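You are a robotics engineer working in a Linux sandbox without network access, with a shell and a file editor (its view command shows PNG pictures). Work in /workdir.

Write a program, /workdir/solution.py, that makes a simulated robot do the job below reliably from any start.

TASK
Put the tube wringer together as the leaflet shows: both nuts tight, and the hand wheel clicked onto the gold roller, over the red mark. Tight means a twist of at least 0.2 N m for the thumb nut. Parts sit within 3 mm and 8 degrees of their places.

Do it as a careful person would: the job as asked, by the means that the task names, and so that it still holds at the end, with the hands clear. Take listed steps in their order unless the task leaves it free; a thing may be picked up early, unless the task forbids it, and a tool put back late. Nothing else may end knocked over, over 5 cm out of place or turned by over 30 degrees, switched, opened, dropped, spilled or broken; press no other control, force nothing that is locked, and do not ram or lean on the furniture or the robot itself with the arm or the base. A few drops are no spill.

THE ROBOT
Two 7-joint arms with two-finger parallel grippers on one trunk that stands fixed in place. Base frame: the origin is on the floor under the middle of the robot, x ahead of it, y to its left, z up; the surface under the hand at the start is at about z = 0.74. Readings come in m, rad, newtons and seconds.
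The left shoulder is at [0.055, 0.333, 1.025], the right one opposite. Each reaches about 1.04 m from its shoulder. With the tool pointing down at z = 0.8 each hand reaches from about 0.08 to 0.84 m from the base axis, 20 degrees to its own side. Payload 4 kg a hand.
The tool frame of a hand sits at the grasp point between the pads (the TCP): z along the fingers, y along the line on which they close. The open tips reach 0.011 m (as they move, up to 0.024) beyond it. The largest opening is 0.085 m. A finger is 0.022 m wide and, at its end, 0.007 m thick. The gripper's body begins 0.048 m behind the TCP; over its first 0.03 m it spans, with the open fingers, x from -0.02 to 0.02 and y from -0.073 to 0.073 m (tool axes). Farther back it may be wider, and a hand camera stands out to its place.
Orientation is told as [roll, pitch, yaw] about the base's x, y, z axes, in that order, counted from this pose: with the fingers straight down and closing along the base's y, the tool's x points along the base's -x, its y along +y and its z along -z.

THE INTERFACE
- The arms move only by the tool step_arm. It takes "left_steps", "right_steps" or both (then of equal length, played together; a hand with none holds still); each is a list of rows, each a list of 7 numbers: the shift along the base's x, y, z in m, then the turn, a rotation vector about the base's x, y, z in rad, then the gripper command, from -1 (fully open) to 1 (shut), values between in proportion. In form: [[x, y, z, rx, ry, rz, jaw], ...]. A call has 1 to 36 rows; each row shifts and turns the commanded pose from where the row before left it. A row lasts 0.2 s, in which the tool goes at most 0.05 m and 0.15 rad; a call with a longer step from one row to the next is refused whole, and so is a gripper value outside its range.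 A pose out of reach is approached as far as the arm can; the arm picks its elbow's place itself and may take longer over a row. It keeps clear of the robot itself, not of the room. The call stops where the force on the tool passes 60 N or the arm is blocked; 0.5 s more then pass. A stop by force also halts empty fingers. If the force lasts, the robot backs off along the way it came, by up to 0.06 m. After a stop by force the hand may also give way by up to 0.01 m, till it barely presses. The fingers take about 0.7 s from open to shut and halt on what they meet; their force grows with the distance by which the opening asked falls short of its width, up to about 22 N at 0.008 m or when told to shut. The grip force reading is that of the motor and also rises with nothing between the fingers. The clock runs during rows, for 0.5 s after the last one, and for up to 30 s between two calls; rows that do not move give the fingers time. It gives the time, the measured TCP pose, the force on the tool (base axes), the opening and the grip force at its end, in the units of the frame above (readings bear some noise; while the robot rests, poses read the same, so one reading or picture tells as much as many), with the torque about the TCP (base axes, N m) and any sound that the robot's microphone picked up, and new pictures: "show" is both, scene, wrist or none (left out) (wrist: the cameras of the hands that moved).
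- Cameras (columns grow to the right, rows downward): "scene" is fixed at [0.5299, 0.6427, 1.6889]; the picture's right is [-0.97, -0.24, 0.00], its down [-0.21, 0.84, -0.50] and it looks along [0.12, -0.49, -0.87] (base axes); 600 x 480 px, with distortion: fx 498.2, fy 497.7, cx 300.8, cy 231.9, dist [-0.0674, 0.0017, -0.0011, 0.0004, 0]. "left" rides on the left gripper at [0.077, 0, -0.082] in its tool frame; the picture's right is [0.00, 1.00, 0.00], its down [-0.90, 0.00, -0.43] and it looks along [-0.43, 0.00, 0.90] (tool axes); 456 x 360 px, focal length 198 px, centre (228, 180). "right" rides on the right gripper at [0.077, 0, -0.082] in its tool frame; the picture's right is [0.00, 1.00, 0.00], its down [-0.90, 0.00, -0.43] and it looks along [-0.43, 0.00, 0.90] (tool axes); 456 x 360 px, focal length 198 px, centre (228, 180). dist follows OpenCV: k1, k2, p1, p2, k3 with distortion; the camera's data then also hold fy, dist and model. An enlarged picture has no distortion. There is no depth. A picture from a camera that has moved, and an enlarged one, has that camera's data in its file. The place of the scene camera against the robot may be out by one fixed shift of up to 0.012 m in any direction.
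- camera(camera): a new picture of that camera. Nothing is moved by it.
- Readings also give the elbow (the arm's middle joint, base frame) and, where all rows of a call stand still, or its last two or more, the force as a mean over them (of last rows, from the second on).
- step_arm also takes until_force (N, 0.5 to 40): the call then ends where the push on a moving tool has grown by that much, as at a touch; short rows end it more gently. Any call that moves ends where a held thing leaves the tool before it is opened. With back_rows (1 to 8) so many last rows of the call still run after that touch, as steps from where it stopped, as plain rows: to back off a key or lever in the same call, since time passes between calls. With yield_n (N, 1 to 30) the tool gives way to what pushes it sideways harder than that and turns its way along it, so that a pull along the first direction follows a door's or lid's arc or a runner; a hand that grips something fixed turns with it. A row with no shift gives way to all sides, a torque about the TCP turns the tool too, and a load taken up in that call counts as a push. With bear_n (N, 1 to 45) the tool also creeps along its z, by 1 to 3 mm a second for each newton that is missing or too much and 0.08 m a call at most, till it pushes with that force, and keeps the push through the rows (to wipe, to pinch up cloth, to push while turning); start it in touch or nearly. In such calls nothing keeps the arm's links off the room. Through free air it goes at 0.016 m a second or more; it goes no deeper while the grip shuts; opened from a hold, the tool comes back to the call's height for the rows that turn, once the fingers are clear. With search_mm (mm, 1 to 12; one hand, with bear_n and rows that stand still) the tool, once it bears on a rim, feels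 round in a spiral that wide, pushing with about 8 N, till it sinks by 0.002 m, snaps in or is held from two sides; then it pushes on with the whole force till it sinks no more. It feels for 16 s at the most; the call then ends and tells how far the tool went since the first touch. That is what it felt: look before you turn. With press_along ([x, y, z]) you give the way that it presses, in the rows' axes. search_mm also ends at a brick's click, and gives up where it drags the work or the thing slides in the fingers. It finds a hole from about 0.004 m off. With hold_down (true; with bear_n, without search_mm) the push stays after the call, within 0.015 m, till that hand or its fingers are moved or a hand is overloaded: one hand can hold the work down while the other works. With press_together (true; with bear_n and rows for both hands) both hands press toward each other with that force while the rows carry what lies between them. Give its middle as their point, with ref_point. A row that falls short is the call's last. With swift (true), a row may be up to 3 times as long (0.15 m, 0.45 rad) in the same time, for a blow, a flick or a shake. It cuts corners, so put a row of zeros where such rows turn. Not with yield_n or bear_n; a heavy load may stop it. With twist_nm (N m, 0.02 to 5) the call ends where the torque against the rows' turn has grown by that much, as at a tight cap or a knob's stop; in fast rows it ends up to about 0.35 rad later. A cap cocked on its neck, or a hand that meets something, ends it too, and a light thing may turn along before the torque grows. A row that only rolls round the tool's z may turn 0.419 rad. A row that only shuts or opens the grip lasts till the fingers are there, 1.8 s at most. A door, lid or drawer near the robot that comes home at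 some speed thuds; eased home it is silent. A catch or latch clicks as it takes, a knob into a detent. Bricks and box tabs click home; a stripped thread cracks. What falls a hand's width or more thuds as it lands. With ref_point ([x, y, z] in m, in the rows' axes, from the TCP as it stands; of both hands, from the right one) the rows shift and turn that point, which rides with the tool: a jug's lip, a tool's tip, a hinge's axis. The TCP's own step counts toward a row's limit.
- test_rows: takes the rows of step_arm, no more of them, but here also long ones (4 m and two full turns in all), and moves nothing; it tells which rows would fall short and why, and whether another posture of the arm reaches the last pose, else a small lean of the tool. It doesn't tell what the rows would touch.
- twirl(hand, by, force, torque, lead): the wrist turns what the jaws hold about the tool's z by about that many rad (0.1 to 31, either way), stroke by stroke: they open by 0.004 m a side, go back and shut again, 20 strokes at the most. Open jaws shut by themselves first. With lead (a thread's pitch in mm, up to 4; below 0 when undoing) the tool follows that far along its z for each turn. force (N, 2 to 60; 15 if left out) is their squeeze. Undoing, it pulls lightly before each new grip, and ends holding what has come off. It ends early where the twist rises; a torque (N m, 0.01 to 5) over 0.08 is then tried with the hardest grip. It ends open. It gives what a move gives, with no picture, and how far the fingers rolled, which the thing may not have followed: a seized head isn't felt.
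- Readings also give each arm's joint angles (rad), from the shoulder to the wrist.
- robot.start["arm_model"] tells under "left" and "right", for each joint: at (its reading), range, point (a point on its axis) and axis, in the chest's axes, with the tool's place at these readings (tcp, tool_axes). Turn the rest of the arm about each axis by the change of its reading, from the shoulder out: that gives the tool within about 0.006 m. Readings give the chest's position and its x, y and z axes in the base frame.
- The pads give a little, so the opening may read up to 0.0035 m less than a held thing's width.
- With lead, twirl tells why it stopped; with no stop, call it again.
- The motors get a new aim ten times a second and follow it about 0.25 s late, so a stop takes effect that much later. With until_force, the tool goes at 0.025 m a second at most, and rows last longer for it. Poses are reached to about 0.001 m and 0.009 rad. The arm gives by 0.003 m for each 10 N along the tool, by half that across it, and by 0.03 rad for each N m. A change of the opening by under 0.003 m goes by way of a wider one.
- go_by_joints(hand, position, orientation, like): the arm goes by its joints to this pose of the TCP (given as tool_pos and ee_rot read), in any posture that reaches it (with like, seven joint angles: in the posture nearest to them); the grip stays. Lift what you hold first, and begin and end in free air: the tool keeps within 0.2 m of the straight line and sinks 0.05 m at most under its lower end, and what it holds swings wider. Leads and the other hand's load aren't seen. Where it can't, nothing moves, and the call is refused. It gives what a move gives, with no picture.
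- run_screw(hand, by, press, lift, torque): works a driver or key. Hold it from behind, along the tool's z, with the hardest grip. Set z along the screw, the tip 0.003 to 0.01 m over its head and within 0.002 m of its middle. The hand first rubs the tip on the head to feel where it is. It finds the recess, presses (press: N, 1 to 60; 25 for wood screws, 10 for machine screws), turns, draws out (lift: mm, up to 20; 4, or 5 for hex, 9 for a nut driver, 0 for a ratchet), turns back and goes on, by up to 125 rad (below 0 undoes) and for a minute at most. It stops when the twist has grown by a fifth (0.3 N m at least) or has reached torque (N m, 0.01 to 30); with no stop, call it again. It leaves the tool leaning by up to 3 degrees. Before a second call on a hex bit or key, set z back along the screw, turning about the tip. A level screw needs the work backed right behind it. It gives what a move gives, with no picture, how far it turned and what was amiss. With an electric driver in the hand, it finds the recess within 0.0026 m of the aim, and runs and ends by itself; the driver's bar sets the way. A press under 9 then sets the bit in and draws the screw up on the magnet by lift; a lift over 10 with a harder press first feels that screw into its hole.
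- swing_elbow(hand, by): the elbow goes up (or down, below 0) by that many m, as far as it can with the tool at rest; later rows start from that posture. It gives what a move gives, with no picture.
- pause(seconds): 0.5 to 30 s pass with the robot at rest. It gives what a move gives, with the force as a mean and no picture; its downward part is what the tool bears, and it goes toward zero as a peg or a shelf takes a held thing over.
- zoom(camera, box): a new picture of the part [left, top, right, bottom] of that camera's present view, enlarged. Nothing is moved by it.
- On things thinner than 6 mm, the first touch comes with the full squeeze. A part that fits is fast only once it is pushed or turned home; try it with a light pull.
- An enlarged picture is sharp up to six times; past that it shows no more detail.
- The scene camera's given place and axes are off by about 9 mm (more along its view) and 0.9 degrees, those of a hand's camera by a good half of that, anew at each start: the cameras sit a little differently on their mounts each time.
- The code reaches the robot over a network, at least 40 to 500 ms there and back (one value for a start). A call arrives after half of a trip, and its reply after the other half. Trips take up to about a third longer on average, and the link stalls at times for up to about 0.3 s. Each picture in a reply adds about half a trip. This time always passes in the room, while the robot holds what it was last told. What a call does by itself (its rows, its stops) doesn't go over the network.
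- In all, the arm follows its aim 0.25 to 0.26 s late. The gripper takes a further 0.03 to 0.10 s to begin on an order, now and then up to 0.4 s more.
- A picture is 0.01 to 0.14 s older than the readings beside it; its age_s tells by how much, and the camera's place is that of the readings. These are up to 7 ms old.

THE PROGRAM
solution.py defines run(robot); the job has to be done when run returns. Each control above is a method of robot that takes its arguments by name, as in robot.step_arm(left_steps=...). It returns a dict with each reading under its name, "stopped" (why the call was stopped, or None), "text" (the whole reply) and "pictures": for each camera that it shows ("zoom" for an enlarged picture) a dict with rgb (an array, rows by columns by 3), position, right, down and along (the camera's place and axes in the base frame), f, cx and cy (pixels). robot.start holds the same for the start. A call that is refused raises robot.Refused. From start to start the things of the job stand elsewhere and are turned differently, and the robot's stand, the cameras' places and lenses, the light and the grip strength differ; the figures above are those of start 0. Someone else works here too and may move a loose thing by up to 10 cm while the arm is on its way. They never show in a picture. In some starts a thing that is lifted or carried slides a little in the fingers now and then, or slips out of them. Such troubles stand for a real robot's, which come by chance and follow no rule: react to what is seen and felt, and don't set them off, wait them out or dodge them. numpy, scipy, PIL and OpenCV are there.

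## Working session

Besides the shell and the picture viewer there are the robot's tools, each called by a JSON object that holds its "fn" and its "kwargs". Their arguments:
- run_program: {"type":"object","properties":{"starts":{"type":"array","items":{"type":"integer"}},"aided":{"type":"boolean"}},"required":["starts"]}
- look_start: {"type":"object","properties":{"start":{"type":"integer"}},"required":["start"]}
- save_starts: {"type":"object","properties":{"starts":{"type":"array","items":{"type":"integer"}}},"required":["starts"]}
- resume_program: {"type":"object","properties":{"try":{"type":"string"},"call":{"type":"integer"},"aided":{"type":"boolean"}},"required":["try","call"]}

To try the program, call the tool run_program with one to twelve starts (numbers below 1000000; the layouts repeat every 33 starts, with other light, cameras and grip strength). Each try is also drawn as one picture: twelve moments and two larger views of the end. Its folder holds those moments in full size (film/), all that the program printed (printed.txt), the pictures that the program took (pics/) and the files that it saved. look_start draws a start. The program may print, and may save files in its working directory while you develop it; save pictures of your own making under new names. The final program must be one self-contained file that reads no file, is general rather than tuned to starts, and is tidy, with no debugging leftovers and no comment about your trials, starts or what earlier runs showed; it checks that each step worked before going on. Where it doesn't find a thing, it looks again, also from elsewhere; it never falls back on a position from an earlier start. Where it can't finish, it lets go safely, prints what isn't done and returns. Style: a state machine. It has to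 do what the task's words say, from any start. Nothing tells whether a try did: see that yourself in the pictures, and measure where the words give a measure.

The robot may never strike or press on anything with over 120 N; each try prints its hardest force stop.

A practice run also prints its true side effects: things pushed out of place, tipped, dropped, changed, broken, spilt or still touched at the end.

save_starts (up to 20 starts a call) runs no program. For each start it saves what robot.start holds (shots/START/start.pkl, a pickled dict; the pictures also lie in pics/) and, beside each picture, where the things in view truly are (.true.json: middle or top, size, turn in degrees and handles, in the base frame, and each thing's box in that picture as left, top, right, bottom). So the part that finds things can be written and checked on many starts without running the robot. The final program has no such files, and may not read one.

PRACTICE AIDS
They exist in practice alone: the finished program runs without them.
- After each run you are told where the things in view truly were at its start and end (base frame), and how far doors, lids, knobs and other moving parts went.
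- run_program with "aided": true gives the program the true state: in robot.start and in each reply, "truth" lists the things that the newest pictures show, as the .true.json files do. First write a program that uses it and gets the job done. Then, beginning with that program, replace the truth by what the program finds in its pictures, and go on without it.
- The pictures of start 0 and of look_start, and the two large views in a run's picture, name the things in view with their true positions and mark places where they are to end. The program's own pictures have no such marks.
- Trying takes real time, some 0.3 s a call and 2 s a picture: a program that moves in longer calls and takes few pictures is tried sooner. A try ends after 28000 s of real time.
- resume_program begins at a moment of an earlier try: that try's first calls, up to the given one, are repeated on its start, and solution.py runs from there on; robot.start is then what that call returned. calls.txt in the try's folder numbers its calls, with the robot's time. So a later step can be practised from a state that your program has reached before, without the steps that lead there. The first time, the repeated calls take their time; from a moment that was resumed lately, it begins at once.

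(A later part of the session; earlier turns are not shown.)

```bash
cd /workdir && wc -l src/*.py && cat build.sh && cat src/10_geom.py src/20_shapes.py src/25_models.py
```

```text
   67 src/10_geom.py
  130 src/20_shapes.py
   75 src/25_models.py
  198 src/30_vision.py
  218 src/40_arm.py
  189 src/50_kinds.py
   83 src/55_parts.py
  615 src/60_job.py
  125 src/90_dev.py
   18 src/95_truth.py
    8 src/96_nopick.py
   50 src/97_drop.py
   17 src/98_fast.py
 1793 total
#!/bin/bash
cd /workdir
cat src/[1-8]*.py > solution.py
if [ "$1" != final ]; then cat src/90_dev.py $1 >> solution.py; fi
python3 -c "import ast;ast.parse(open('solution.py').read())" && date
import contextlib
import functools
import itertools
import re
from dataclasses import dataclass, replace
from typing import Callable

import cv2
import numpy as np
from scipy.spatial.transform import Rotation

MM = 0.001
TABLE = 0.74
X, Y, Z = np.eye(3)


# ---------------------------------------------------------------- geometry

def unit(v):
    return v / np.maximum(np.linalg.norm(v, axis=-1, keepdims=True), 1e-12)


def wrap(angle, period=2 * np.pi):
    return (angle + period / 2) % period - period / 2


def turn(vector):
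    return Rotation.from_rotvec(vector).as_matrix()


def turn_vector(matrix):
    return Rotation.from_matrix(matrix).as_rotvec()


def pose(position=(0, 0, 0), rotation=np.eye(3)):
    T = np.eye(4)
    T[:3, :3], T[:3, 3] = rotation, position
    return T


def flat_pose(x, y, z, yaw):
    return pose((x, y, z), turn(Z * yaw))


def twist(v):
    return pose(v[:3], turn(v[3:]))


def inverse(T):
    return pose(-T[:3, :3].T @ T[:3, 3], T[:3, :3].T)


def carry(T, points):
    return np.asarray(points) @ T[:3, :3].T + T[:3, 3]


def shifted(T, shift):
    return pose(T[:3, 3] + shift, T[:3, :3])


def yaw_of(T):
    return np.arctan2(T[1, 0], T[0, 0])


def distance_between(A, B):
    """How far two poses are apart, in m; a turn counts by its effect 50 mm away."""
    return max(np.linalg.norm(A[:3, 3] - B[:3, 3]), 0.05 * np.linalg.norm(turn_vector(A[:3, :3] @ B[:3, :3].T)))


# ---------------------------------------------------------------- shapes (sizes in mm)

class Box:
    def __init__(self, x, y, z, drawn=True):
        self.low, self.high = np.sort(np.array([x, y, z], float), axis=1).T * MM
        self.drawn = drawn

    def distance(self, P):
        d = np.maximum(self.low - P, P - self.high)
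        return np.linalg.norm(np.maximum(d, 0), axis=-1) + np.minimum(d.max(axis=-1), 0)

    def hides(self, P, eye, skin):
        ray = eye - P + 1e-12
        a, b = (self.low + skin - P) / ray, (self.high - skin - P) / ray
        return np.maximum(np.minimum(a, b).max(axis=1), 0) < np.minimum(np.maximum(a, b).min(axis=1), 1)

    def corners(self):
        return np.array(list(itertools.product(*zip(self.low, self.high))))

    def edges(self, spacing):
        for k in range(3):
            for u, v in itertools.product((self.low, self.high), repeat=2):
                a = self.low.copy()
                a[k - 1], a[k - 2] = u[k - 1], v[k - 2]
                b = a.copy()
                b[k] = self.high[k]
                yield line(a, b, spacing)


class Rod:
    """A cylinder along one axis of its part."""

    def __init__(self, axis, span, radius, centre=(0, 0, 0), rims=(0, 1), drawn=True):
        self.axis, self.radius, self.centre = axis, radius * MM, np.array(centre, float) * MM
        self.span, self.rims, self.drawn = np.array(span, float) * MM, rims, drawn

    def split(self, P):
        along = (P - self.centre) @ self.axis
        return along, P - self.centre - along[..., None] * self.axis

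    def distance(self, P):
        along, out = self.split(P)
        a = np.maximum(self.span[0] - along, along - self.span[1])
        r = np.linalg.norm(out, axis=-1) - self.radius
        return np.hypot(np.maximum(a, 0), np.maximum(r, 0)) + np.minimum(np.maximum(a, r), 0)

    def hides(self, P, eye, skin):
        (h, p), (eye_h, eye_p) = self.split(P), self.split(eye)
        ray, rise = eye_p - p, eye_h - h + 1e-12
        aa, ab = (ray * ray).sum(1) + 1e-12, (ray * p).sum(1)
        root = ab * ab - aa * ((p * p).sum(1) - (self.radius - skin) ** 2)
        half = np.sqrt(np.maximum(root, 0))
        a, b = (self.span[0] + skin - h) / rise, (self.span[1] - skin - h) / rise
        enter = np.maximum(np.maximum((-ab - half) / aa, np.minimum(a, b)), 0)
        leave = np.minimum(np.minimum((-ab + half) / aa, np.maximum(a, b)), 1)
        return (root > 0) & (enter < leave)

    def corners(self):
        return np.vstack([circle(self.centre + self.axis * end, self.axis, self.radius, 1)[0] for end in self.span])

    def edges(self, spacing):
        for end in self.rims:
            yield circle(self.centre + self.axis * self.span[end], self.axis, self.radius, spacing)

    def flanks(self, eye, spacing):
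        out = self.split(eye)[1]
        cos = min(self.radius / max(np.linalg.norm(out), 1e-9), 1)
        for side in (-1, 1):
            foot = self.centre + self.radius * (
                cos * unit(out) + side * np.sqrt(1 - cos * cos) * np.cross(self.axis, unit(out)))
            yield line(foot + self.axis * self.span[0], foot + self.axis * self.span[1], spacing)


def line(a, b, spacing):
    n = max(1, int(np.linalg.norm(b - a) / spacing + 0.43))
    return a + np.outer((np.arange(n) + 0.5) / n, b - a), np.tile(unit(b - a), (n, 1))


def circle(centre, axis, radius, spacing):
    n = max(12, int(2 * np.pi * radius / spacing))
    angle = np.arange(n) * 2 * np.pi / n
    out = np.outer(np.cos(angle), np.roll(axis, 1)) + np.outer(np.sin(angle), np.roll(axis, 2))
    return centre + radius * out, np.cross(axis, out)


class Shape:
    """Solids, the first of them in the part's own colour, and further edges that show on them.

    circles are (centre, axis, radius), lines are (a, b); cell is the grain of a search for the shape.
    """

    def __init__(self, solids, circles=(), lines=(), cell=2.0):
        self.solids, self.cell, self.spacing = solids, cell * MM, 0.8 * cell * MM
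        edges = []
        for solid in solids:
            for P, T in solid.edges(self.spacing) if solid.drawn else ():
                keep = self.is_corner(P, T) if isinstance(solid, Box) else slice(None)
                edges.append((P[keep], T[keep]))
        edges += [circle(np.array(c) * MM, axis, r * MM, self.spacing) for c, axis, r in circles]
        edges += [line(np.array(a) * MM, np.array(b) * MM, self.spacing) for a, b in lines]
        self.edges = edges
        self.points = np.vstack([P for P, _ in edges])
        self.coloured = solids[0].corners()
        self.corners = np.vstack([solid.corners() for solid in solids])
        self.reach = np.linalg.norm(self.corners, axis=1).max()

    def is_corner(self, P, T):
        u, v = np.roll(T[0], 1) * 0.1 * MM, np.roll(T[0], 2) * 0.1 * MM
        return sum(self.distance(P + a * u + b * v) < 0 for a in (-1, 1) for b in (-1, 1)) % 2 == 1

    def distance(self, P):
        return np.min([solid.distance(P) for solid in self.solids], axis=0)

    def hides(self, P, eye, skin=0.05 * MM):
        return np.any([solid.hides(P, eye, skin) for solid in self.solids], axis=0)

    def all_edges(self, eye):
        edges = list(self.edges)
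        for solid in self.solids:
            if isinstance(solid, Rod) and solid.drawn:
                edges += solid.flanks(eye, self.spacing)
        return np.vstack([P for P, _ in edges]), np.vstack([T for _, T in edges])

    def outline(self, eye):
        """Points and directions of the edges that can be seen from the eye."""
        P, T = self.all_edges(eye)
        seen = ~self.hides(P, eye)
        return P[seen], T[seen]


# ---------------------------------------------------------------- the wringer and the gripper
# The frame's axes: x along the rollers toward the red mark, z up from the table.

SIDES = (-1, 1)
POST_X, STUD_Y = 51, 19


def rectangle(x, y, z):
    ring = [(x[0], y[0], z), (x[1], y[0], z), (x[1], y[1], z), (x[0], y[1], z)]
    return list(zip(ring, ring[1:] + ring[:1]))


def frame_shape():
    solids, circles = [Box((-99.6, 99.6), (-44.7, 44.7), (0, 8))], []
    for s in SIDES:
        post, stud = (40.1 * s, 61.9 * s), (POST_X * s, STUD_Y * s, 0)
        solids.append(Box(post, (-26.85, 26.85), (8, 30.4)))
        for t in SIDES:
            solids += [Box(post, (7.7 * t, 26.85 * t), (30.4, 82)), Box(post, (5.6 * t, 7.7 * t), (30.4, 80))]
            circles.append(((86 * s, 33 * t, 10.8), Z, 3.3))
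        solids += [Rod(Z, (82, 96.5), 6.05, stud, rims=(1,)), Rod(Z, (96.5, 115), 2.85, stud, rims=(1,))]
    return Shape(solids, circles, rectangle((70, 98), (-12.2, 12.2), 8.2), cell=3.5)


def roller_shape(long_end):
    collar = [Rod(X, (64.5, 68), 7.9)] if long_end > 70 else []
    return Shape([Rod(X, (-38.6, 38.6), 12.7), Rod(X, (-60.3, long_end), 4.95), *collar])


FRAME = frame_shape()
GOLD = roller_shape(82.3)
SILVER = roller_shape(60.3)
BLOCK = Shape([Box((-7, 7), (-7, 7), (10.3, 14.8)), Box((-7, 7), (-7, 7), (-12.9, 10.3)),
               Box((-5, 5), (-5, 5), (-15, -13), drawn=False)], lines=rectangle((-7, 7), (-7, 7), 10.3), cell=1.0)
BRIDGE = Shape([Box((-64, 64), (-27, 27), (0, 9)), Box((-17.7, 17.7), (-6.6, 6.6), (9, 25))],
               circles=[((POST_X * s, STUD_Y * s, 9), Z, 3.7) for s in SIDES])
NUT = Shape([Rod(Z, (-2.2, 7), 12.25), Rod(Z, (-7, -2.2), 6.3)], circles=[((0, 0, 7), Z, 3.25), ((0, 0, -7), Z, 3.9)],
            cell=1.0)
WHEEL = Shape([Rod(X, (-11, 5), 20.5), Rod(X, (5, 10.7), 18, rims=(1,))], circles=[((-11, 0, 0), X, 5.5)], cell=1.5)


def greenness(r, g, b):
    return 12 * np.clip((g - r) / (g + r + 20), -0.03, 0.1)


def redness(r, g, b):
    return 4 * (r - g) / (r + g + 20)


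def yellowness(r, g, b):
    return 1.5 * np.log(np.maximum(np.minimum(r, g) - b, 0) + 15)


def greyness(r, g, b):
    return -np.log(np.maximum(r - b, 0) + 15)


def blackness(r, g, b):
    return 0.5 * (greyness(r, g, b) - np.log(r + 15))


def tip_depth(width):
    """How far the finger tips reach beyond the TCP at this opening."""
    return np.sqrt(0.0572 ** 2 - (width / 2 - 0.005) ** 2) - 0.0323


def gripper_shape(width):
    gap, tip = width / 2 / MM, tip_depth(width) / MM
    solids = [Box((-20, 20), (-58 - 0.36 * gap, 58 + 0.36 * gap), (-78, -48), drawn=False)]
    for s in SIDES:
        solids += [Box((-11, 11), (s * gap, s * (gap + 7.2)), (tip - 38, tip), drawn=False),
                   Box((-19.5, 19.5), (s * gap * 0.8, s * (gap + 30)), (-48, min(tip - 40, -17)), drawn=False)]
    return Shape(solids)
```

```bash
cd /workdir && cat src/30_vision.py
```

```text
# ---------------------------------------------------------------- seeing

class Camera:
    """Corrections to the given place of a camera: a shift in the room and a twist on its mount."""

    def __init__(self):
        self.shift = np.zeros(3)
        self.mount = np.zeros(6)


class View:
    """One picture, and the known things (shape, pose) that may hide a part in it."""

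    def __init__(self, picture, camera, screens=()):
        self.rgb = np.ascontiguousarray(picture["rgb"])
        self.f, self.centre = picture["f"], np.array([picture["cx"], picture["cy"]]) - 0.5
        if picture.get("dist") is not None:
            K = np.array([[self.f, 0, self.centre[0]], [0, picture["fy"], self.centre[1]], [0, 0, 1]])
            self.rgb = cv2.undistort(self.rgb, K, np.array(picture["dist"], float))
        axes = np.array([picture["right"], picture["down"], picture["along"]]).T
        self.given = pose(picture["position"], Rotation.from_matrix(axes).as_matrix())
        self.camera, self.screens = camera, list(screens)
        self.size = np.array(self.rgb.shape[1::-1])
        self.tones = cv2.GaussianBlur(255 * ((self.rgb.astype(np.float32) + 4) / 259) ** 0.6, (0, 0), 0.9)

    @property
    def pose(self):
        return shifted(self.given, self.camera.shift) @ twist(self.camera.mount)

    @property
    def eye(self):
        return self.pose[:3, 3]

    def project(self, P):
        q = carry(inverse(self.pose), P)
        return self.centre + self.f * q[..., :2] / np.maximum(q[..., 2:], 1e-4)

    def shows(self, P):
        uv = self.project(P)
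        seen = ((uv > 3) & (uv < self.size - 4)).all(axis=1)
        for shape, T in self.screens:
            back = inverse(T)
            seen[seen] = ~shape.hides(carry(back, P[seen]), carry(back, self.eye), skin=-0.4 * MM)
        return seen

    def pixel_size(self, point):
        return max(carry(inverse(self.pose), point)[2], 0.02) / self.f


def sample(image, uv):
    uv = uv.astype(np.float32)
    return cv2.remap(image, uv[..., 0], uv[..., 1], cv2.INTER_LINEAR, borderMode=cv2.BORDER_REPLICATE)


def edges_across(view, uv, normal, reach):
    """For each point, the offsets and strengths of the three likeliest edges along its normal."""
    steps = np.arange(-reach - 2, reach + 3)
    track = uv[:, None] + steps[None, :, None] * normal[:, None]
    aside = (normal[:, ::-1] * [-2, 2])[:, None]
    profile = sum(sample(view.tones, track + k * aside) for k in (-1, 0, 1)) / 3
    slope = np.linalg.norm(profile[:, 2:] - profile[:, :-2], axis=2) / 2
    before, here, after = slope[:, :-2], slope[:, 1:-1], slope[:, 2:]
    peak = (here >= before) & (here > after)
    offset = steps[2:-2] + peak * 0.5 * (before - after) / np.minimum(before - 2 * here + after, -1e-6)
    strength = peak * here ** 2 / (here ** 2 + 16)
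    best = np.argsort(-strength * np.exp(-0.5 * (offset / reach) ** 2), axis=1)[:, :3]
    return np.take_along_axis(offset, best, 1), np.take_along_axis(strength, best, 1)


def match_outline(view, shape, T, blur):
    """Edges near the shape's outline, in units of the blur, and how the outline moves with pose and mount."""
    P, D = shape.outline(carry(inverse(T), view.eye))
    seen = view.shows(carry(T, P))
    P, D = P[seen], D[seen]
    uv = view.project(carry(T, P))
    run = view.project(carry(T, P + D * MM)) - uv
    size = view.pixel_size(T[:3, 3])
    long = np.linalg.norm(run, axis=1) > 0.25 * MM / size
    if long.sum() < 8:
        return None
    P, uv, normal = P[long], uv[long], unit(run[long])[:, ::-1] * [-1, 1]
    width = max(blur / size, 1.1)
    offset, strength = edges_across(view, uv, normal, int(2 * width + 3))
    to_camera = inverse(view.pose) @ T
    q = carry(to_camera, P)
    g = np.column_stack([normal * view.f, -((uv - view.centre) * normal).sum(1)]) / q[:, 2:]
    a = g @ to_camera[:3, :3]
    return offset / width, strength, np.hstack([a, np.cross(P, a), -g, -np.cross(q, g)]) / width


def refine(views, shape, T, spread, blur=2 * MM, calibrate=False):
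    """Fits the shape's outline to the edges in the views.

    spread: how far the pose may be off, as three shifts and three turns in the shape's own axes.
    Returns the pose and the share of the outline that lies on edges.
    """
    camera, start, support = views[0].camera, T, 0.0
    stiffness = 1 / np.maximum(np.r_[spread, np.repeat([6 * MM, 0.012], 3) * calibrate], 1e-7) ** 2
    finest = 0.25 * MM
    blurs = np.geomspace(blur, finest, 2 + int(2.5 * np.log(blur / finest)))
    for width in [blur, *blurs, finest]:
        matches = [m for m in (match_outline(view, shape, T, width) for view in views) if m]
        if not matches:
            return start, 0.0
        offset, strength, J = (np.vstack(column) for column in zip(*matches))
        moved = inverse(start) @ T
        drift = np.r_[moved[:3, 3], turn_vector(moved[:3, :3]), camera.mount * calibrate]
        step = np.zeros(12)
        for _ in range(5):
            weight = strength * np.exp(-0.5 * (offset - (J @ step)[:, None]) ** 2)
            support = weight.max(axis=1).mean()
            weight /= 4 * (weight.sum(axis=1, keepdims=True) + 0.2)
            step = np.linalg.solve((J.T * weight.sum(1)) @ J + np.diag(stiffness),
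                                   J.T @ (weight * offset).sum(1) - stiffness * drift)
        T = T @ twist(step[:6])
        if calibrate:
            camera.mount = camera.mount + step[6:]
    return T, support


class Plan:
    """A view laid out on a level plane, as maps of edge directions and of one colour."""

    def __init__(self, view, tint, height, centre, half, cell):
        self.view, self.height, self.cell = view, height, cell
        self.half = int(half / cell)
        self.origin = np.asarray(centre[:2]) - self.half * cell
        n = 2 * self.half + 1
        grid = np.dstack([*np.meshgrid(*(self.origin[:, None] + cell * np.arange(n))), np.full((n, n), height)])
        uv = view.project(grid)
        rough = grid[::4, ::4]
        shown = view.shows(rough.reshape(-1, 3)).reshape(rough.shape[:2]).astype(np.float32)
        self.shown = cv2.resize(shown, None, fx=4, fy=4, interpolation=cv2.INTER_NEAREST)[:n, :n]
        smooth = max(0.3, 0.4 * cell / view.pixel_size(np.r_[centre[:2], height]))
        tones = sample(cv2.GaussianBlur(view.tones, (0, 0), smooth), uv)
        gx, gy = (cv2.Sobel(tones, cv2.CV_32F, *d) / 8 for d in ((1, 0), (0, 1)))
        xx, yy, xy = (gx * gx).sum(2), (gy * gy).sum(2), (gx * gy).sum(2)
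        self.edges = np.dstack([yy - xx, -2 * xy]) * (self.shown / (xx + yy + 40))[..., None]
        self.colour = sample(tint(*cv2.split(cv2.GaussianBlur(view.rgb.astype(np.float32), (0, 0), 0.7))), uv)

    def stencils(self, shape, T, half):
        """What the shape at this pose leaves in the maps: edge directions, and inside against surroundings."""
        eye, n = self.view.eye, 2 * half + 1

        def cells(P):
            P = carry(T, P)
            P = eye + (P - eye) * ((self.height - eye[2]) / (P[:, 2] - eye[2]))[:, None]
            return (P[:, :2] - T[:2, 3]) / self.cell + half

        P, D = shape.outline(carry(inverse(T), eye))
        at = cells(P)
        run = cells(P + D * self.cell) - at
        weight, angle = np.linalg.norm(run, axis=1), 2 * np.arctan2(run[:, 1], run[:, 0])
        col, row = np.clip(np.round(at).astype(int), 0, n - 1).T
        edges, inside = np.zeros((n, n, 2), np.float32), np.zeros((n, n), np.uint8)
        np.add.at(edges, (row, col), np.c_[np.cos(angle), np.sin(angle)] * (weight / weight.sum())[:, None])
        cv2.fillConvexPoly(inside, cv2.convexHull(np.round(cells(shape.coloured)).astype(np.int32)), 1)
        around = cv2.dilate(inside, np.ones((9, 9), np.uint8)) - cv2.dilate(inside, np.ones((3, 3), np.uint8))
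        return edges, (inside / inside.sum() - around / max(around.sum(), 1)).astype(np.float32)


def search(view, shape, tint, rests, centre, radius, count=3):
    """The likeliest poses of a shape near a point, best first, as (score, pose).

    rests: the poses to try, all at one height; only their place on the table is changed.
    """
    height, cell = rests[0][2, 3] + (rests[0][:3, :3] @ shape.coloured.mean(0))[2], shape.cell
    half = int(1.4 * shape.reach / cell) + 6
    tiles = int(np.ceil(radius / (70 * cell)))
    step = int(radius / tiles / cell) + 1
    plan = Plan(view, tint, height, centre, (tiles * step + half + 1) * cell, cell)
    found = []
    for i, j in itertools.product(range(1 - tiles, tiles, 2), repeat=2):
        middle = plan.half + np.array([i, j]) * step
        window = tuple(slice(m - step - half, m + step + half + 1) for m in middle[::-1])
        shown = plan.shown[window][half:-half, half:-half]
        if not shown.any():
            continue
        scores = []
        for rest in rests:
            edges, inside = plan.stencils(shape, shifted(rest, np.r_[plan.origin + middle * cell, 0]), half)
            scores.append(cv2.matchTemplate(plan.edges[window], edges, cv2.TM_CCORR)
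                          + 0.4 * np.tanh(cv2.matchTemplate(plan.colour[window], inside, cv2.TM_CCORR)))
        which, score = np.argmax(scores, axis=0), np.max(scores, axis=0) * shown
        for row, col in np.argwhere((score == cv2.dilate(score, np.ones((9, 9)))) & (score > 0.2)):
            place = plan.origin + (middle - step + [col, row]) * cell
            found.append((float(score[row, col]), shifted(rests[which[row, col]], np.r_[place, 0])))
    return distinct(found, 0.6 * shape.reach)[:count]


def distinct(found, gap):
    kept = []
    for score, T in sorted(found, key=lambda entry: -entry[0]):
        if all(np.linalg.norm(T[:3, 3] - other[:3, 3]) > gap for _, other in kept):
            kept.append((score, T))
    return kept
```

```bash
cd /workdir && cat src/40_arm.py src/50_kinds.py
```

```text
# ---------------------------------------------------------------- an arm

DOWN = np.diag([-1.0, 1.0, -1.0])
LENS = pose((0.0768, 0, -0.081), np.array([[0, -0.9026, -0.4305], [1, 0, 0], [0, -0.4305, 0.9026]]))
FULL_OPENING = 0.085
UPPER_ARM, FOREARM, HAND = 0.4208, 0.3143, 0.3095
FARTHEST_WRIST = 0.727
WRIST_MARGIN = 0.55


class Trouble(Exception):
    """A step did not go as meant."""


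def tool_rotation(yaw, lean=np.zeros(3)):
    return turn(lean) @ turn(Z * yaw) @ DOWN


def yaw_and_lean(T):
    lean = unit(np.cross(-Z, T[:3, 2])) * np.arccos(np.clip(-T[2, 2], -1, 1))
    return yaw_of(turn(-lean) @ T[:3, :3] @ DOWN), lean


class Arm:
    def __init__(self, robot, side):
        self.robot, self.side = robot, side
        model, chest = robot.start["arm_model"][side], np.array(robot.start["chest position"])
        self.shoulder = chest + np.r_[model["point"][0][:2], model["point"][1][2]]
        self.hand_sign = np.sign(np.dot(model["axis"][6], model["tool_axes"][2]))
        picture = robot.start["pictures"][side]
        self.picture_size, self.focal = np.array(picture["rgb"].shape[1::-1]), picture["f"]
        self.camera, self.offsets = Camera(), []
        self.frame = None
        self.opening = FULL_OPENING
        self.load = None         # the width of what the fingers hold
        self.clicks = 0
        self.read(robot.start)

    # readings

    def read(self, reply):
        def value(name):
            return np.array(reply[f"{self.side}_{name}"], float)

        self.pose = pose(value("tool_pos"), Rotation.from_euler("xyz", value("ee_rot")).as_matrix() @ DOWN)
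        self.width, self.joints = float(value("width")), value("joint angles")
        self.force, self.text, self.stopped = value("ft_force"), reply["text"], reply["stopped"]
        self.clicks += bool(re.search("heard:.*(snap|click)", self.text))

    def call(self, control, **arguments):
        try:
            self.read(getattr(self.robot, control)(**arguments))
        except self.robot.Refused as refusal:
            raise Trouble(f"{control} was refused: {refusal}") from refusal
        if self.load is not None and self.width < self.load - 5 * MM:
            self.load = None
            raise Trouble("the part left the fingers")

    # reach

    def to_wrist(self, T):
        return T[:3, 3] - HAND * T[:3, 2] - self.shoulder

    def bearing(self, T):
        return np.arctan2(*self.to_wrist(T)[1::-1])

    def forearm(self, T):
        """Its direction with the elbow up."""
        out = self.to_wrist(T)
        far = np.linalg.norm(out)
        droop = np.arccos(np.clip((far ** 2 + FOREARM ** 2 - UPPER_ARM ** 2) / (2 * far * FOREARM), -1, 1))
        return turn(unit(np.cross(Z, out)) * droop) @ unit(out)

    def hinge(self, T):
        """The axis about which the wrist bends, and how far the forearm is rolled for that."""
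        hinge, level = unit(np.cross(self.forearm(T), T[:3, 2])), unit(np.cross(Z, self.to_wrist(T)))
        return np.copysign(1, hinge @ level) * hinge, np.arccos(min(abs(hinge @ level), 1))

    def winding(self, T):
        """How far the hand is turned from the wrist's stop, between 0 and a full turn."""
        x, y, _ = self.hinge(T)[0] @ T[:3, :3]
        return np.arctan2(-x, y) % (2 * np.pi)

    def stretch(self, T):
        """Above 0 where the wrist is too far away, too near the trunk or too sharply bent."""
        far = np.linalg.norm(self.to_wrist(T))
        if far > FARTHEST_WRIST:
            return far - FARTHEST_WRIST
        bend = np.arccos(np.clip(self.forearm(T) @ T[:3, 2], -1, 1))
        x, y, _ = self.to_wrist(T)
        to_chest = np.hypot(x, max(abs(y + self.shoulder[1]) - abs(self.shoulder[1]), 0))
        return max(far - FARTHEST_WRIST, 0.28 - far, 0.17 - to_chest, 0.1 * (bend - 1.93))

    def strain(self, T):
        """How awkward a pose is for this arm; infinite where it can't take it."""
        stretch = self.stretch(T)
        spare = np.pi - abs(self.winding(T) - np.pi) if stretch < 0 else 0
        if spare < WRIST_MARGIN:
            return np.inf
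        return (np.linalg.norm(yaw_and_lean(T)[1]) + 8 * max(stretch + 0.025, 0) + 0.6 * max(1.1 - spare, 0)
                + max(self.hinge(T)[1] - 0.7, 0))

    def leaned(self, T, pivot=None, least=0.0):
        """The pose, leaned about a point toward the shoulder as far as it takes to reach it."""
        pivot = T[:3, 3] if pivot is None else pivot
        axis = unit(np.cross(pivot - self.shoulder, Z))
        for angle in np.arange(least, 0.9, 0.02):
            tilted = pose(pivot, turn(axis * angle)) @ shifted(T, -pivot)
            if self.stretch(tilted) < -0.005:
                break
        return tilted

    # moves

    def jaw(self):
        return float(1 - 2 * np.clip(self.opening, 0, FULL_OPENING) / FULL_OPENING)

    def step(self, rows, **options):
        self.call("step_arm", **{f"{self.side}_steps": [[*map(float, row), self.jaw()] for row in rows]}, **options)

    def poses_through(self, goals, stride):
        """A way through these poses that turns the hand the way round that the wrist allows."""
        poses = [self.pose]
        yaw, lean = yaw_and_lean(self.pose)
        wound = self.bearing(self.pose) + np.pi - self.hand_sign * self.joints[6]
        yaw = wound + wrap(yaw - wound)
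        for goal in goals:
            goal_yaw, goal_lean = yaw_and_lean(goal)
            change = wrap(goal_yaw - yaw)
            if abs(change) > 0.1:
                wound = self.bearing(goal) + self.winding(goal)
                change = wound + wrap(goal_yaw - wound) - yaw
            here, shift = poses[-1][:3, 3], (goal - poses[-1])[:3, 3]
            n = 1 + int(max(np.linalg.norm(shift) / stride, np.hypot(change, np.linalg.norm(goal_lean - lean)) / 0.125))
            poses += [pose(here + shift * k, tool_rotation(yaw + change * k, lean + (goal_lean - lean) * k))
                      for k in np.arange(1, n + 1) / n]
            yaw, lean = yaw + change, goal_lean
        return poses

    def rows_through(self, goals, stride):
        poses = self.poses_through(goals, stride)
        return [np.r_[(b - a)[:3, 3], turn_vector(b[:3, :3] @ a[:3, :3].T)] for a, b in zip(poses, poses[1:])]

    def miss(self, goal):
        return distance_between(self.pose, goal)

    def is_pressing(self):
        return np.linalg.norm(self.force) > 4

    def move(self, *goals, stride=0.04):
        rows = self.rows_through(goals, stride)
        for first in range(0, len(rows), 36):
            self.step(rows[first:first + 36])
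            if self.stopped or "out of reach" in self.text:
                break
        if self.stopped:
            raise Trouble(f"the arm was stopped: {self.stopped}")
        if self.miss(goals[-1]) > 8 * MM:
            raise Trouble("the arm fell short")

    def settle(self, goal, tolerance):
        for _ in range(6):
            if self.miss(goal) < tolerance or self.is_pressing():
                return
            self.move(goal, stride=0.01)

    def feel(self, goal, force, stride=2 * MM, **options):
        """Moves toward a pose till something pushes back; tells whether something did."""
        self.step(self.rows_through([goal], max(stride, self.miss(goal) / 34)), until_force=force, **options)
        return bool(self.stopped)

    def grip(self, opening):
        self.opening, self.load = opening, None
        self.step([np.zeros(6)])

    def park(self):
        """Up and to its own side, with the elbow high and the wrist in the middle of its range."""
        out = np.sign(self.shoulder[1])
        spot = self.shoulder + [0.33, 0.14 * out, 0.06]
        if self.pose[2, 3] < spot[2] - 0.1:
            with contextlib.suppress(Trouble):
                self.move(self.leaned(shifted(self.pose, Z * (spot[2] - 0.08 - self.pose[2, 3]))))
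        if self.pose[2, 3] < spot[2] - 0.14:
            self.move(pose(spot, tool_rotation(np.pi)), stride=0.02)
        self.call("go_by_joints", hand=self.side, position=spot.tolist(), orientation=[0, 0, float(np.pi)],
                  like=[-0.4 * out * self.hand_sign, 0.2, 0, 1.6, 0, 1.3, 0])

    # pictures

    def look(self, points=None, screens=()):
        """A view from this hand's camera, enlarged to hold these points."""
        if points is None:
            picture = self.robot.camera(camera=self.side)["pictures"][self.side]
        else:
            picture = self.robot.zoom(camera=self.side, box=self.box_around(points))["pictures"]["zoom"]
        view = View(picture, self.camera, screens)
        self.offsets.append((self.pose @ LENS)[:3, 3] - view.given[:3, 3])
        if self.frame is None:
            self.camera.shift = np.median(self.offsets, axis=0)
        view.tool = shifted(view.given, self.camera.shift) @ inverse(LENS)
        view.screens.append((gripper_shape(self.width), view.tool))
        return view

    def box_around(self, points):
        size = self.picture_size
        q = carry(inverse(self.pose @ LENS @ twist(self.camera.mount)), points)
        uv = np.clip(size / 2 + self.focal * q[:, :2] / np.maximum(q[:, 2:], 0.02), 0, size)
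        half = size / 2 * np.clip((np.ptp(uv, axis=0) / size).max(), 1 / 6, 1)
        middle = np.clip((uv.min(axis=0) + uv.max(axis=0)) / 2, half, size - half)
        return [int(round(v)) for v in (*(middle - half), *(middle + half))]

    def viewpoint(self, target, distance, yaw, lean):
        """A pose from which the camera sees the target in the part of its picture that the fingers leave free."""
        sight = np.array([-np.sin(0.15), 0, np.cos(0.15)])
        R = tool_rotation(yaw)
        return self.leaned(pose(target - R @ (sight * distance + LENS[:3, 3]), R), target, lean)


# ---------------------------------------------------------------- the parts, and how each is held

STAND = Shape([Box((-60, 60), (-40, 40), (0, 8))])
STAND_HEIGHT = 8 * MM


def spins(axis, degrees):
    return [pose(rotation=turn(axis * np.radians(angle))) for angle in degrees]


def grasps(width, contact, leans, *floors, across=Y, down=-Z):
    """Poses of the tool on a part, as (opening, pose), with the pads over the contact (mm).

    Each floor (normal, level) is a plane in the part's axes that no corner of the pads may pass.
    """
    found = []
    for lean, side in itertools.product(np.radians(leans), SIDES):
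        R = turn(across * lean) @ np.column_stack([np.cross(side * across, down), side * across, down])
        tip = np.array(contact) + 9 * R[:, 2]
        for normal, level in floors:
            tip = tip + normal * max(level - tip @ normal + 11 * abs(R[:, 0] @ normal), 0)
        found.append((width * MM, pose(tip * MM - R[:, 2] * tip_depth(width * MM), R)))
    return found


@dataclass(eq=False)
class Rest:
    """A way in which a part can lie on the table."""
    tipped: np.ndarray       # the turn from its usual way, a rotation vector in degrees
    height: float            # of its origin, mm
    period: float            # the least turn about the vertical that leaves it looking much the same, degrees
    turns: list              # turns that make no difference to its use
    grasps: dict             # by the way of lying that they lead to; 0 is the usual one
    two_ended: bool = False  # half a turn changes its look only a little
    credit: float = 0        # added to its score, where many of its edges are faint

    def at(self, x, y, level, yaw):
        return flat_pose(x, y, TABLE + level + self.height * MM, yaw) @ pose(rotation=turn(np.radians(self.tipped)))

    def nearest(self, T, other):
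        """The equivalent of a pose that is turned most like another."""
        return max((T @ S for S in self.turns), key=lambda option: np.sum(option[:3, :3] * other[:3, :3]))


@dataclass(eq=False)
class Kind:
    name: str
    shape: Shape
    tint: Callable
    spin: np.ndarray         # the axis about which it is round, or zeros
    crown: float             # how far it stands out from its origin, against the way it is pushed in, mm
    rests: list              # the usual one first
    on_stand: bool = False


ZERO = np.zeros(3)
AS_IS = [pose()]
ROLLS = spins(X, range(-42, 43, 7))
HALF_TURNS = spins(Z, (0, 180))
QUARTER_TURNS = spins(Z, range(0, 360, 90))
ROUND_X, ROUND_Z = spins(X, range(0, 360, 15)), spins(Z, range(0, 360, 10))
LEANS, TIPPING = range(-36, 37, 6), range(35, 56, 5)
ROLLER_GRASPS = {0: [grasp for x in (0, -20, 20) for grasp in grasps(25.4, X * x, (0,), (Z, -7))]}

GOLD_ROLLER = Kind("gold roller", GOLD, yellowness, X, 12.7, on_stand=True, rests=[
    Rest(ZERO, 12.9, 180, ROLLS, ROLLER_GRASPS, two_ended=True)])
SILVER_ROLLER = Kind("silver roller", SILVER, greyness, X, 12.7, on_stand=True, rests=[
    Rest(ZERO, 12.9, 180, [a @ b for a in HALF_TURNS for b in ROLLS], ROLLER_GRASPS)])
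PRESSURE_BLOCK = Kind("pressure block", BLOCK, blackness, ZERO, 14.8, [
    Rest(ZERO, 15, 90, QUARTER_TURNS, {0: grasps(14, (0, 0, 9.5), LEANS, (Z, 2.5))}),
    Rest(-90 * Y, 7, 360, AS_IS, {
        0: grasps(14, (0, 0, 3), TIPPING, (X, -5), (Z, -13)),
        1: grasps(14, ZERO, LEANS, (X, -5), down=-X) + grasps(29.8, ZERO, LEANS, (X, -5), across=Z, down=-X)})])
WRINGER_BRIDGE = Kind("bridge", BRIDGE, blackness, ZERO, 25, [
    Rest(ZERO, 0, 180, HALF_TURNS, {
        0: grasps(13.5, (0, 0, 18), LEANS, (Z, 11)) + grasps(35.5, (0, 0, 18), LEANS, (Z, 11), across=X)}),
    Rest(-90 * X, 27, 360, AS_IS, {0: grasps(35.5, (0, 0, 18), TIPPING, (Z, 11), across=X)})])
THUMB_NUT = Kind("thumb nut", NUT, yellowness, Z, 7, [
    Rest(ZERO, 7, 0, ROUND_Z, {0: grasps(24.6, (0, 0, 2), (0, 3, 6, 9, 14, 20, 26, 32, 38), (Z, -4.5))}),
    Rest(-90 * Y, 12.4, 180, AS_IS, two_ended=True, credit=0.06, grasps={
        0: grasps(24.6, (0, 0, 2), TIPPING, (X, -10), (Z, -6.5)),
        1: grasps(24.6, (0, 0, 2), LEANS, (X, -10), down=-X) + grasps(14, ZERO, LEANS, (X, -10), across=Z, down=-X)}),
    Rest(180 * Y, 7, 0, ROUND_Z, credit=0.1, grasps={
        1: grasps(24.6, (0, 0, 2), (122, 126, 130), (X, -12), (-Z, -5.5)),
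        2: grasps(24.6, (0, 0, 2), LEANS, (-Z, -5), down=Z)})])
HAND_WHEEL = Kind("hand wheel", WHEEL, redness, X, 10.7, on_stand=True, rests=[
    Rest(ZERO, 20.8, 180, ROLLS, {0: grasps(41, (-2, 0, 0), range(16, 49, 8), (Z, -13))}, two_ended=True),
    Rest(-90 * Y, 11, 0, ROUND_X, {0: grasps(41, (-3, 0, 0), TIPPING, (X, -9), (Z, -19))}),
    Rest(90 * Y, 10.7, 0, ROUND_X, {0: grasps(41, (-3, 0, 0), np.negative(TIPPING), (-X, -8.5), (Z, -19))})])
KINDS = (GOLD_ROLLER, SILVER_ROLLER, PRESSURE_BLOCK, WRINGER_BRIDGE, THUMB_NUT, HAND_WHEEL)


@dataclass(eq=False)
class Step:
    kind: Kind
    place: tuple             # of the part's origin in the frame's axes, mm
    travel: tuple            # from its place back to where it first meets the frame, mm
    short: float = 0         # how far from its place it stops when merely pushed, mm

    @property
    def seat(self):
        return pose(np.array(self.place) * MM)


STEPS = (
    Step(GOLD_ROLLER, (0, 0, 35.4), (0, 0, 60)),
    Step(SILVER_ROLLER, (0, 0, 61.4), (0, 0, 34)),
    *(Step(PRESSURE_BLOCK, (POST_X * s, 0, 81.4), (0, 0, 15.6)) for s in SIDES),
    Step(WRINGER_BRIDGE, (0, 0, 96.5), (0, 0, 19.5)),
    *(Step(THUMB_NUT, (POST_X * s, STUD_Y * s, 112.5), (0, 0, 10.5), 6.6) for s in SIDES),
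    Step(HAND_WHEEL, (79, 0, 35.4), (15, 0, 0)),
)


@dataclass(eq=False)
class Part:
    kind: Kind
    rest: Rest
    pose: np.ndarray
    score: float = 1.0

    @property
    def fallen(self):
        return self.rest is not self.kind.rests[0]

    @property
    def level(self):
        """The height above the table of what it lies on."""
        return self.pose[2, 3] - TABLE - self.rest.height * MM

    @property
    def perched(self):
        return self.level > 2 * STAND_HEIGHT

    def gap_to(self, other):
        """From this part's middle to the other's surface."""
        return other.kind.shape.distance(carry(inverse(other.pose), self.pose[:3, 3]))

    def could_lie_among(self, things):
        """Whether it is none of these things and sinks into none and, if perched, rests on one."""
        own = self.kind.shape
        between = [(shape, inverse(T) @ self.pose) for shape, T in things]
        if any(shape is own and np.linalg.norm(T[:3, 3]) < 0.008 for shape, T in between):
            return False
        gap = min(shape.distance(carry(T, own.points)).min() for shape, T in between)
        back = min(own.distance(carry(inverse(T), shape.points)).min() for shape, T in between)
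        return gap > -0.004 and (not self.perched or min(gap, back) < 0.004)


@functools.lru_cache(maxsize=None)
def hand_spheres(opening):
    """Spheres (centres, radii) in the tool's axes that cover the hand, with room to spare on all but the pads."""
    gap, tip = opening / 2 / MM, tip_depth(opening) / MM
    spheres = [(83, 0, -92, 27), (58, -25, -165, 30), (58, 25, -165, 30)]
    spheres += [(0, 0, z, 46) for z in range(-115, -330, -35)]
    spheres += [(0, y, z, 25) for y in np.linspace(-1, 1, 7) * (38 + 0.36 * gap) for z in (-66, -88)]
    for s in SIDES:
        spheres += [(x, s * y, z, 10) for x in (-14, 14) for y in (52, 68) for z in (-68, -82, -96)]
        spheres += [(x, s * (gap + y), tip - z, 0) for x in np.linspace(-11, 11, 6) for y in (0, 3.5, 7)
                    for z in (0, 4, 8, 14, 21, 28, 35)]
        spheres += [(x, s * (gap + y), tip - z, 13) for x in (-8, 8) for y, z in ((7, 47), (20, 51), (5, 60), (24, 62))]
    spheres = np.array(spheres) * MM
    return spheres[:, :3], spheres[:, 3]


def clearance(tool, opening, obstacles):
    centres, radii = hand_spheres(round(opening, 3))
    centres = carry(tool, centres)
    gap = (centres[:, 2] - TABLE - radii).min()
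    for shape, T in obstacles:
        local = carry(inverse(T), centres)
        near = np.linalg.norm(local, axis=1) < shape.reach + radii + 0.015
        if near.any():
            gap = min(gap, (shape.distance(local[near]) - radii[near]).min())
    return gap


def backed(tool, distance):
    return shifted(tool, -distance * tool[:3, 2])


def foremost_tip(rotation, direction):
    """From the TCP to the place on the shut finger tips that leads when they go this way."""
    corners = np.array([(x * 11 * MM, y * 7 * MM, tip_depth(0)) for x in SIDES for y in SIDES]) @ rotation.T
    lead = corners @ direction
    middle = np.average(corners, axis=0, weights=np.exp((lead - lead.max()) / (1.5 * MM)))
    return middle + direction * (lead.max() - middle @ direction)
```

```bash
cd /workdir && cat src/55_parts.py
```

```text
# ---------------------------------------------------------------- finding parts in a view

def around(T, shape, margin):
    """Corners of a box round a shape at a pose, for framing it in a picture."""
    low, high = shape.corners.min(axis=0) - margin, shape.corners.max(axis=0) + margin
    return carry(T, np.array(list(itertools.product(*zip(low, high)))))


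def colours_at(view, points):
    return sample(view.rgb, view.project(points)[None])[0].astype(float).T


def red_mark_seen(views, frame):
    """How red the place of the mark looks if the frame stands so."""
    points = carry(frame, np.array([(x, y, 8.3) for x in range(74, 97, 4) for y in range(-9, 10, 6)]) * MM)
    values = [np.zeros(1)]
    for view in views:
        seen = view.shows(points) & ~FRAME.hides(carry(inverse(frame), points), carry(inverse(frame), view.eye))
        if seen.any():
            values.append(redness(*colours_at(view, points[seen])))
    return np.concatenate(values).mean()


def spot_frames(view, centre, radius):
    """Poses at which a view shows the frame, best first."""
    rests = [flat_pose(0, 0, TABLE, yaw) for yaw in np.arange(0, np.pi, np.pi / 36)]
    fits = [refine([view], FRAME, T, (0.01, 0.01, 0.015, 0.015, 0.015, 0.1), 4 * MM)
            for _, T in search(view, FRAME, greenness, rests, centre, radius, 5)]
    return [T for T, support in sorted(fits, key=lambda fit: -fit[1]) if support > 0.55]


def is_plausible(view, shape, T):
    """Whether most of a part is in view, with wood round it: a part drawn in the leaflet has none."""
    outline = carry(T, shape.outline(carry(inverse(T), view.eye))[0])
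    if view.shows(outline).mean() < 0.6:
        return False
    ring = circle(np.r_[T[:2, 3], TABLE], Z, shape.reach + 5 * MM, 2 * MM)[0]
    ring = ring[view.shows(ring)]
    if len(ring) < 10:
        return True
    r, g, b = colours_at(view, ring)
    return np.mean(((r > g - 4) & (r - b > 0.22 * r)) | (g > 200)) > 0.5


def reversed_ends(shape, T):
    """The pose turned by half a turn about the vertical through the middle of the coloured solid."""
    middle = carry(T, shape.coloured.mean(axis=0))
    return pose(middle, HALF_TURNS[1][:3, :3]) @ shifted(T, -middle)


def fit_part(views, kind, rest, start, askew):
    """The best (pose, support) near a start: level or, where that fits clearly better, askew; either way round."""
    shape, fits = kind.shape, []
    up, tilts = np.abs(start[2, :3]), 1 - kind.spin
    for _ in range(3 if rest.two_ended else 1):
        level = refine(views, shape, start, np.r_[5 * MM * (1 - up), 0.2 * up * tilts], 1.5 * shape.cell)
        fits.append(level)
        if askew:
            T, support = refine(views, shape, start, np.r_[[5 * MM] * 3, 0.2 * tilts], 4 * MM)
            fits.append((T, support - 0.05))
        start = reversed_ends(shape, level[0])
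    return max(fits, key=lambda fit: fit[1])


def spot_parts(views, kind, rests, centre, radius, layers, askew):
    """Parts of a kind that the first view shows near a point, fitted to all views.

    layers: groups of heights above the table on which a part may lie; each group is searched at its first.
    """
    view, shape, found, parts = views[0], kind.shape, [], []
    for rest, levels in itertools.product(rests, layers):
        count = int(np.ceil(np.radians(rest.period) * shape.reach / (3.5 * shape.cell))) or 1
        poses = [rest.at(0, 0, levels[0], np.radians(rest.period) * k / count) for k in range(count)]
        found += [(match, T, rest, levels) for match, T in search(view, shape, kind.tint, poses, centre, radius)]
    for match, T, rest, levels in sorted(found, key=lambda entry: -entry[0])[:8]:
        for level in levels if match > 0.3 else ():
            along_sight = (T[:3, 3] - view.eye) * (level - levels[0]) / (T[2, 3] - view.eye[2])
            fitted, support = fit_part(views, kind, rest, shifted(T, along_sight), askew)
            if is_plausible(view, shape, fitted):
                parts.append(Part(kind, rest, fitted, (match + support) / 2 + rest.credit))
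    return parts
```

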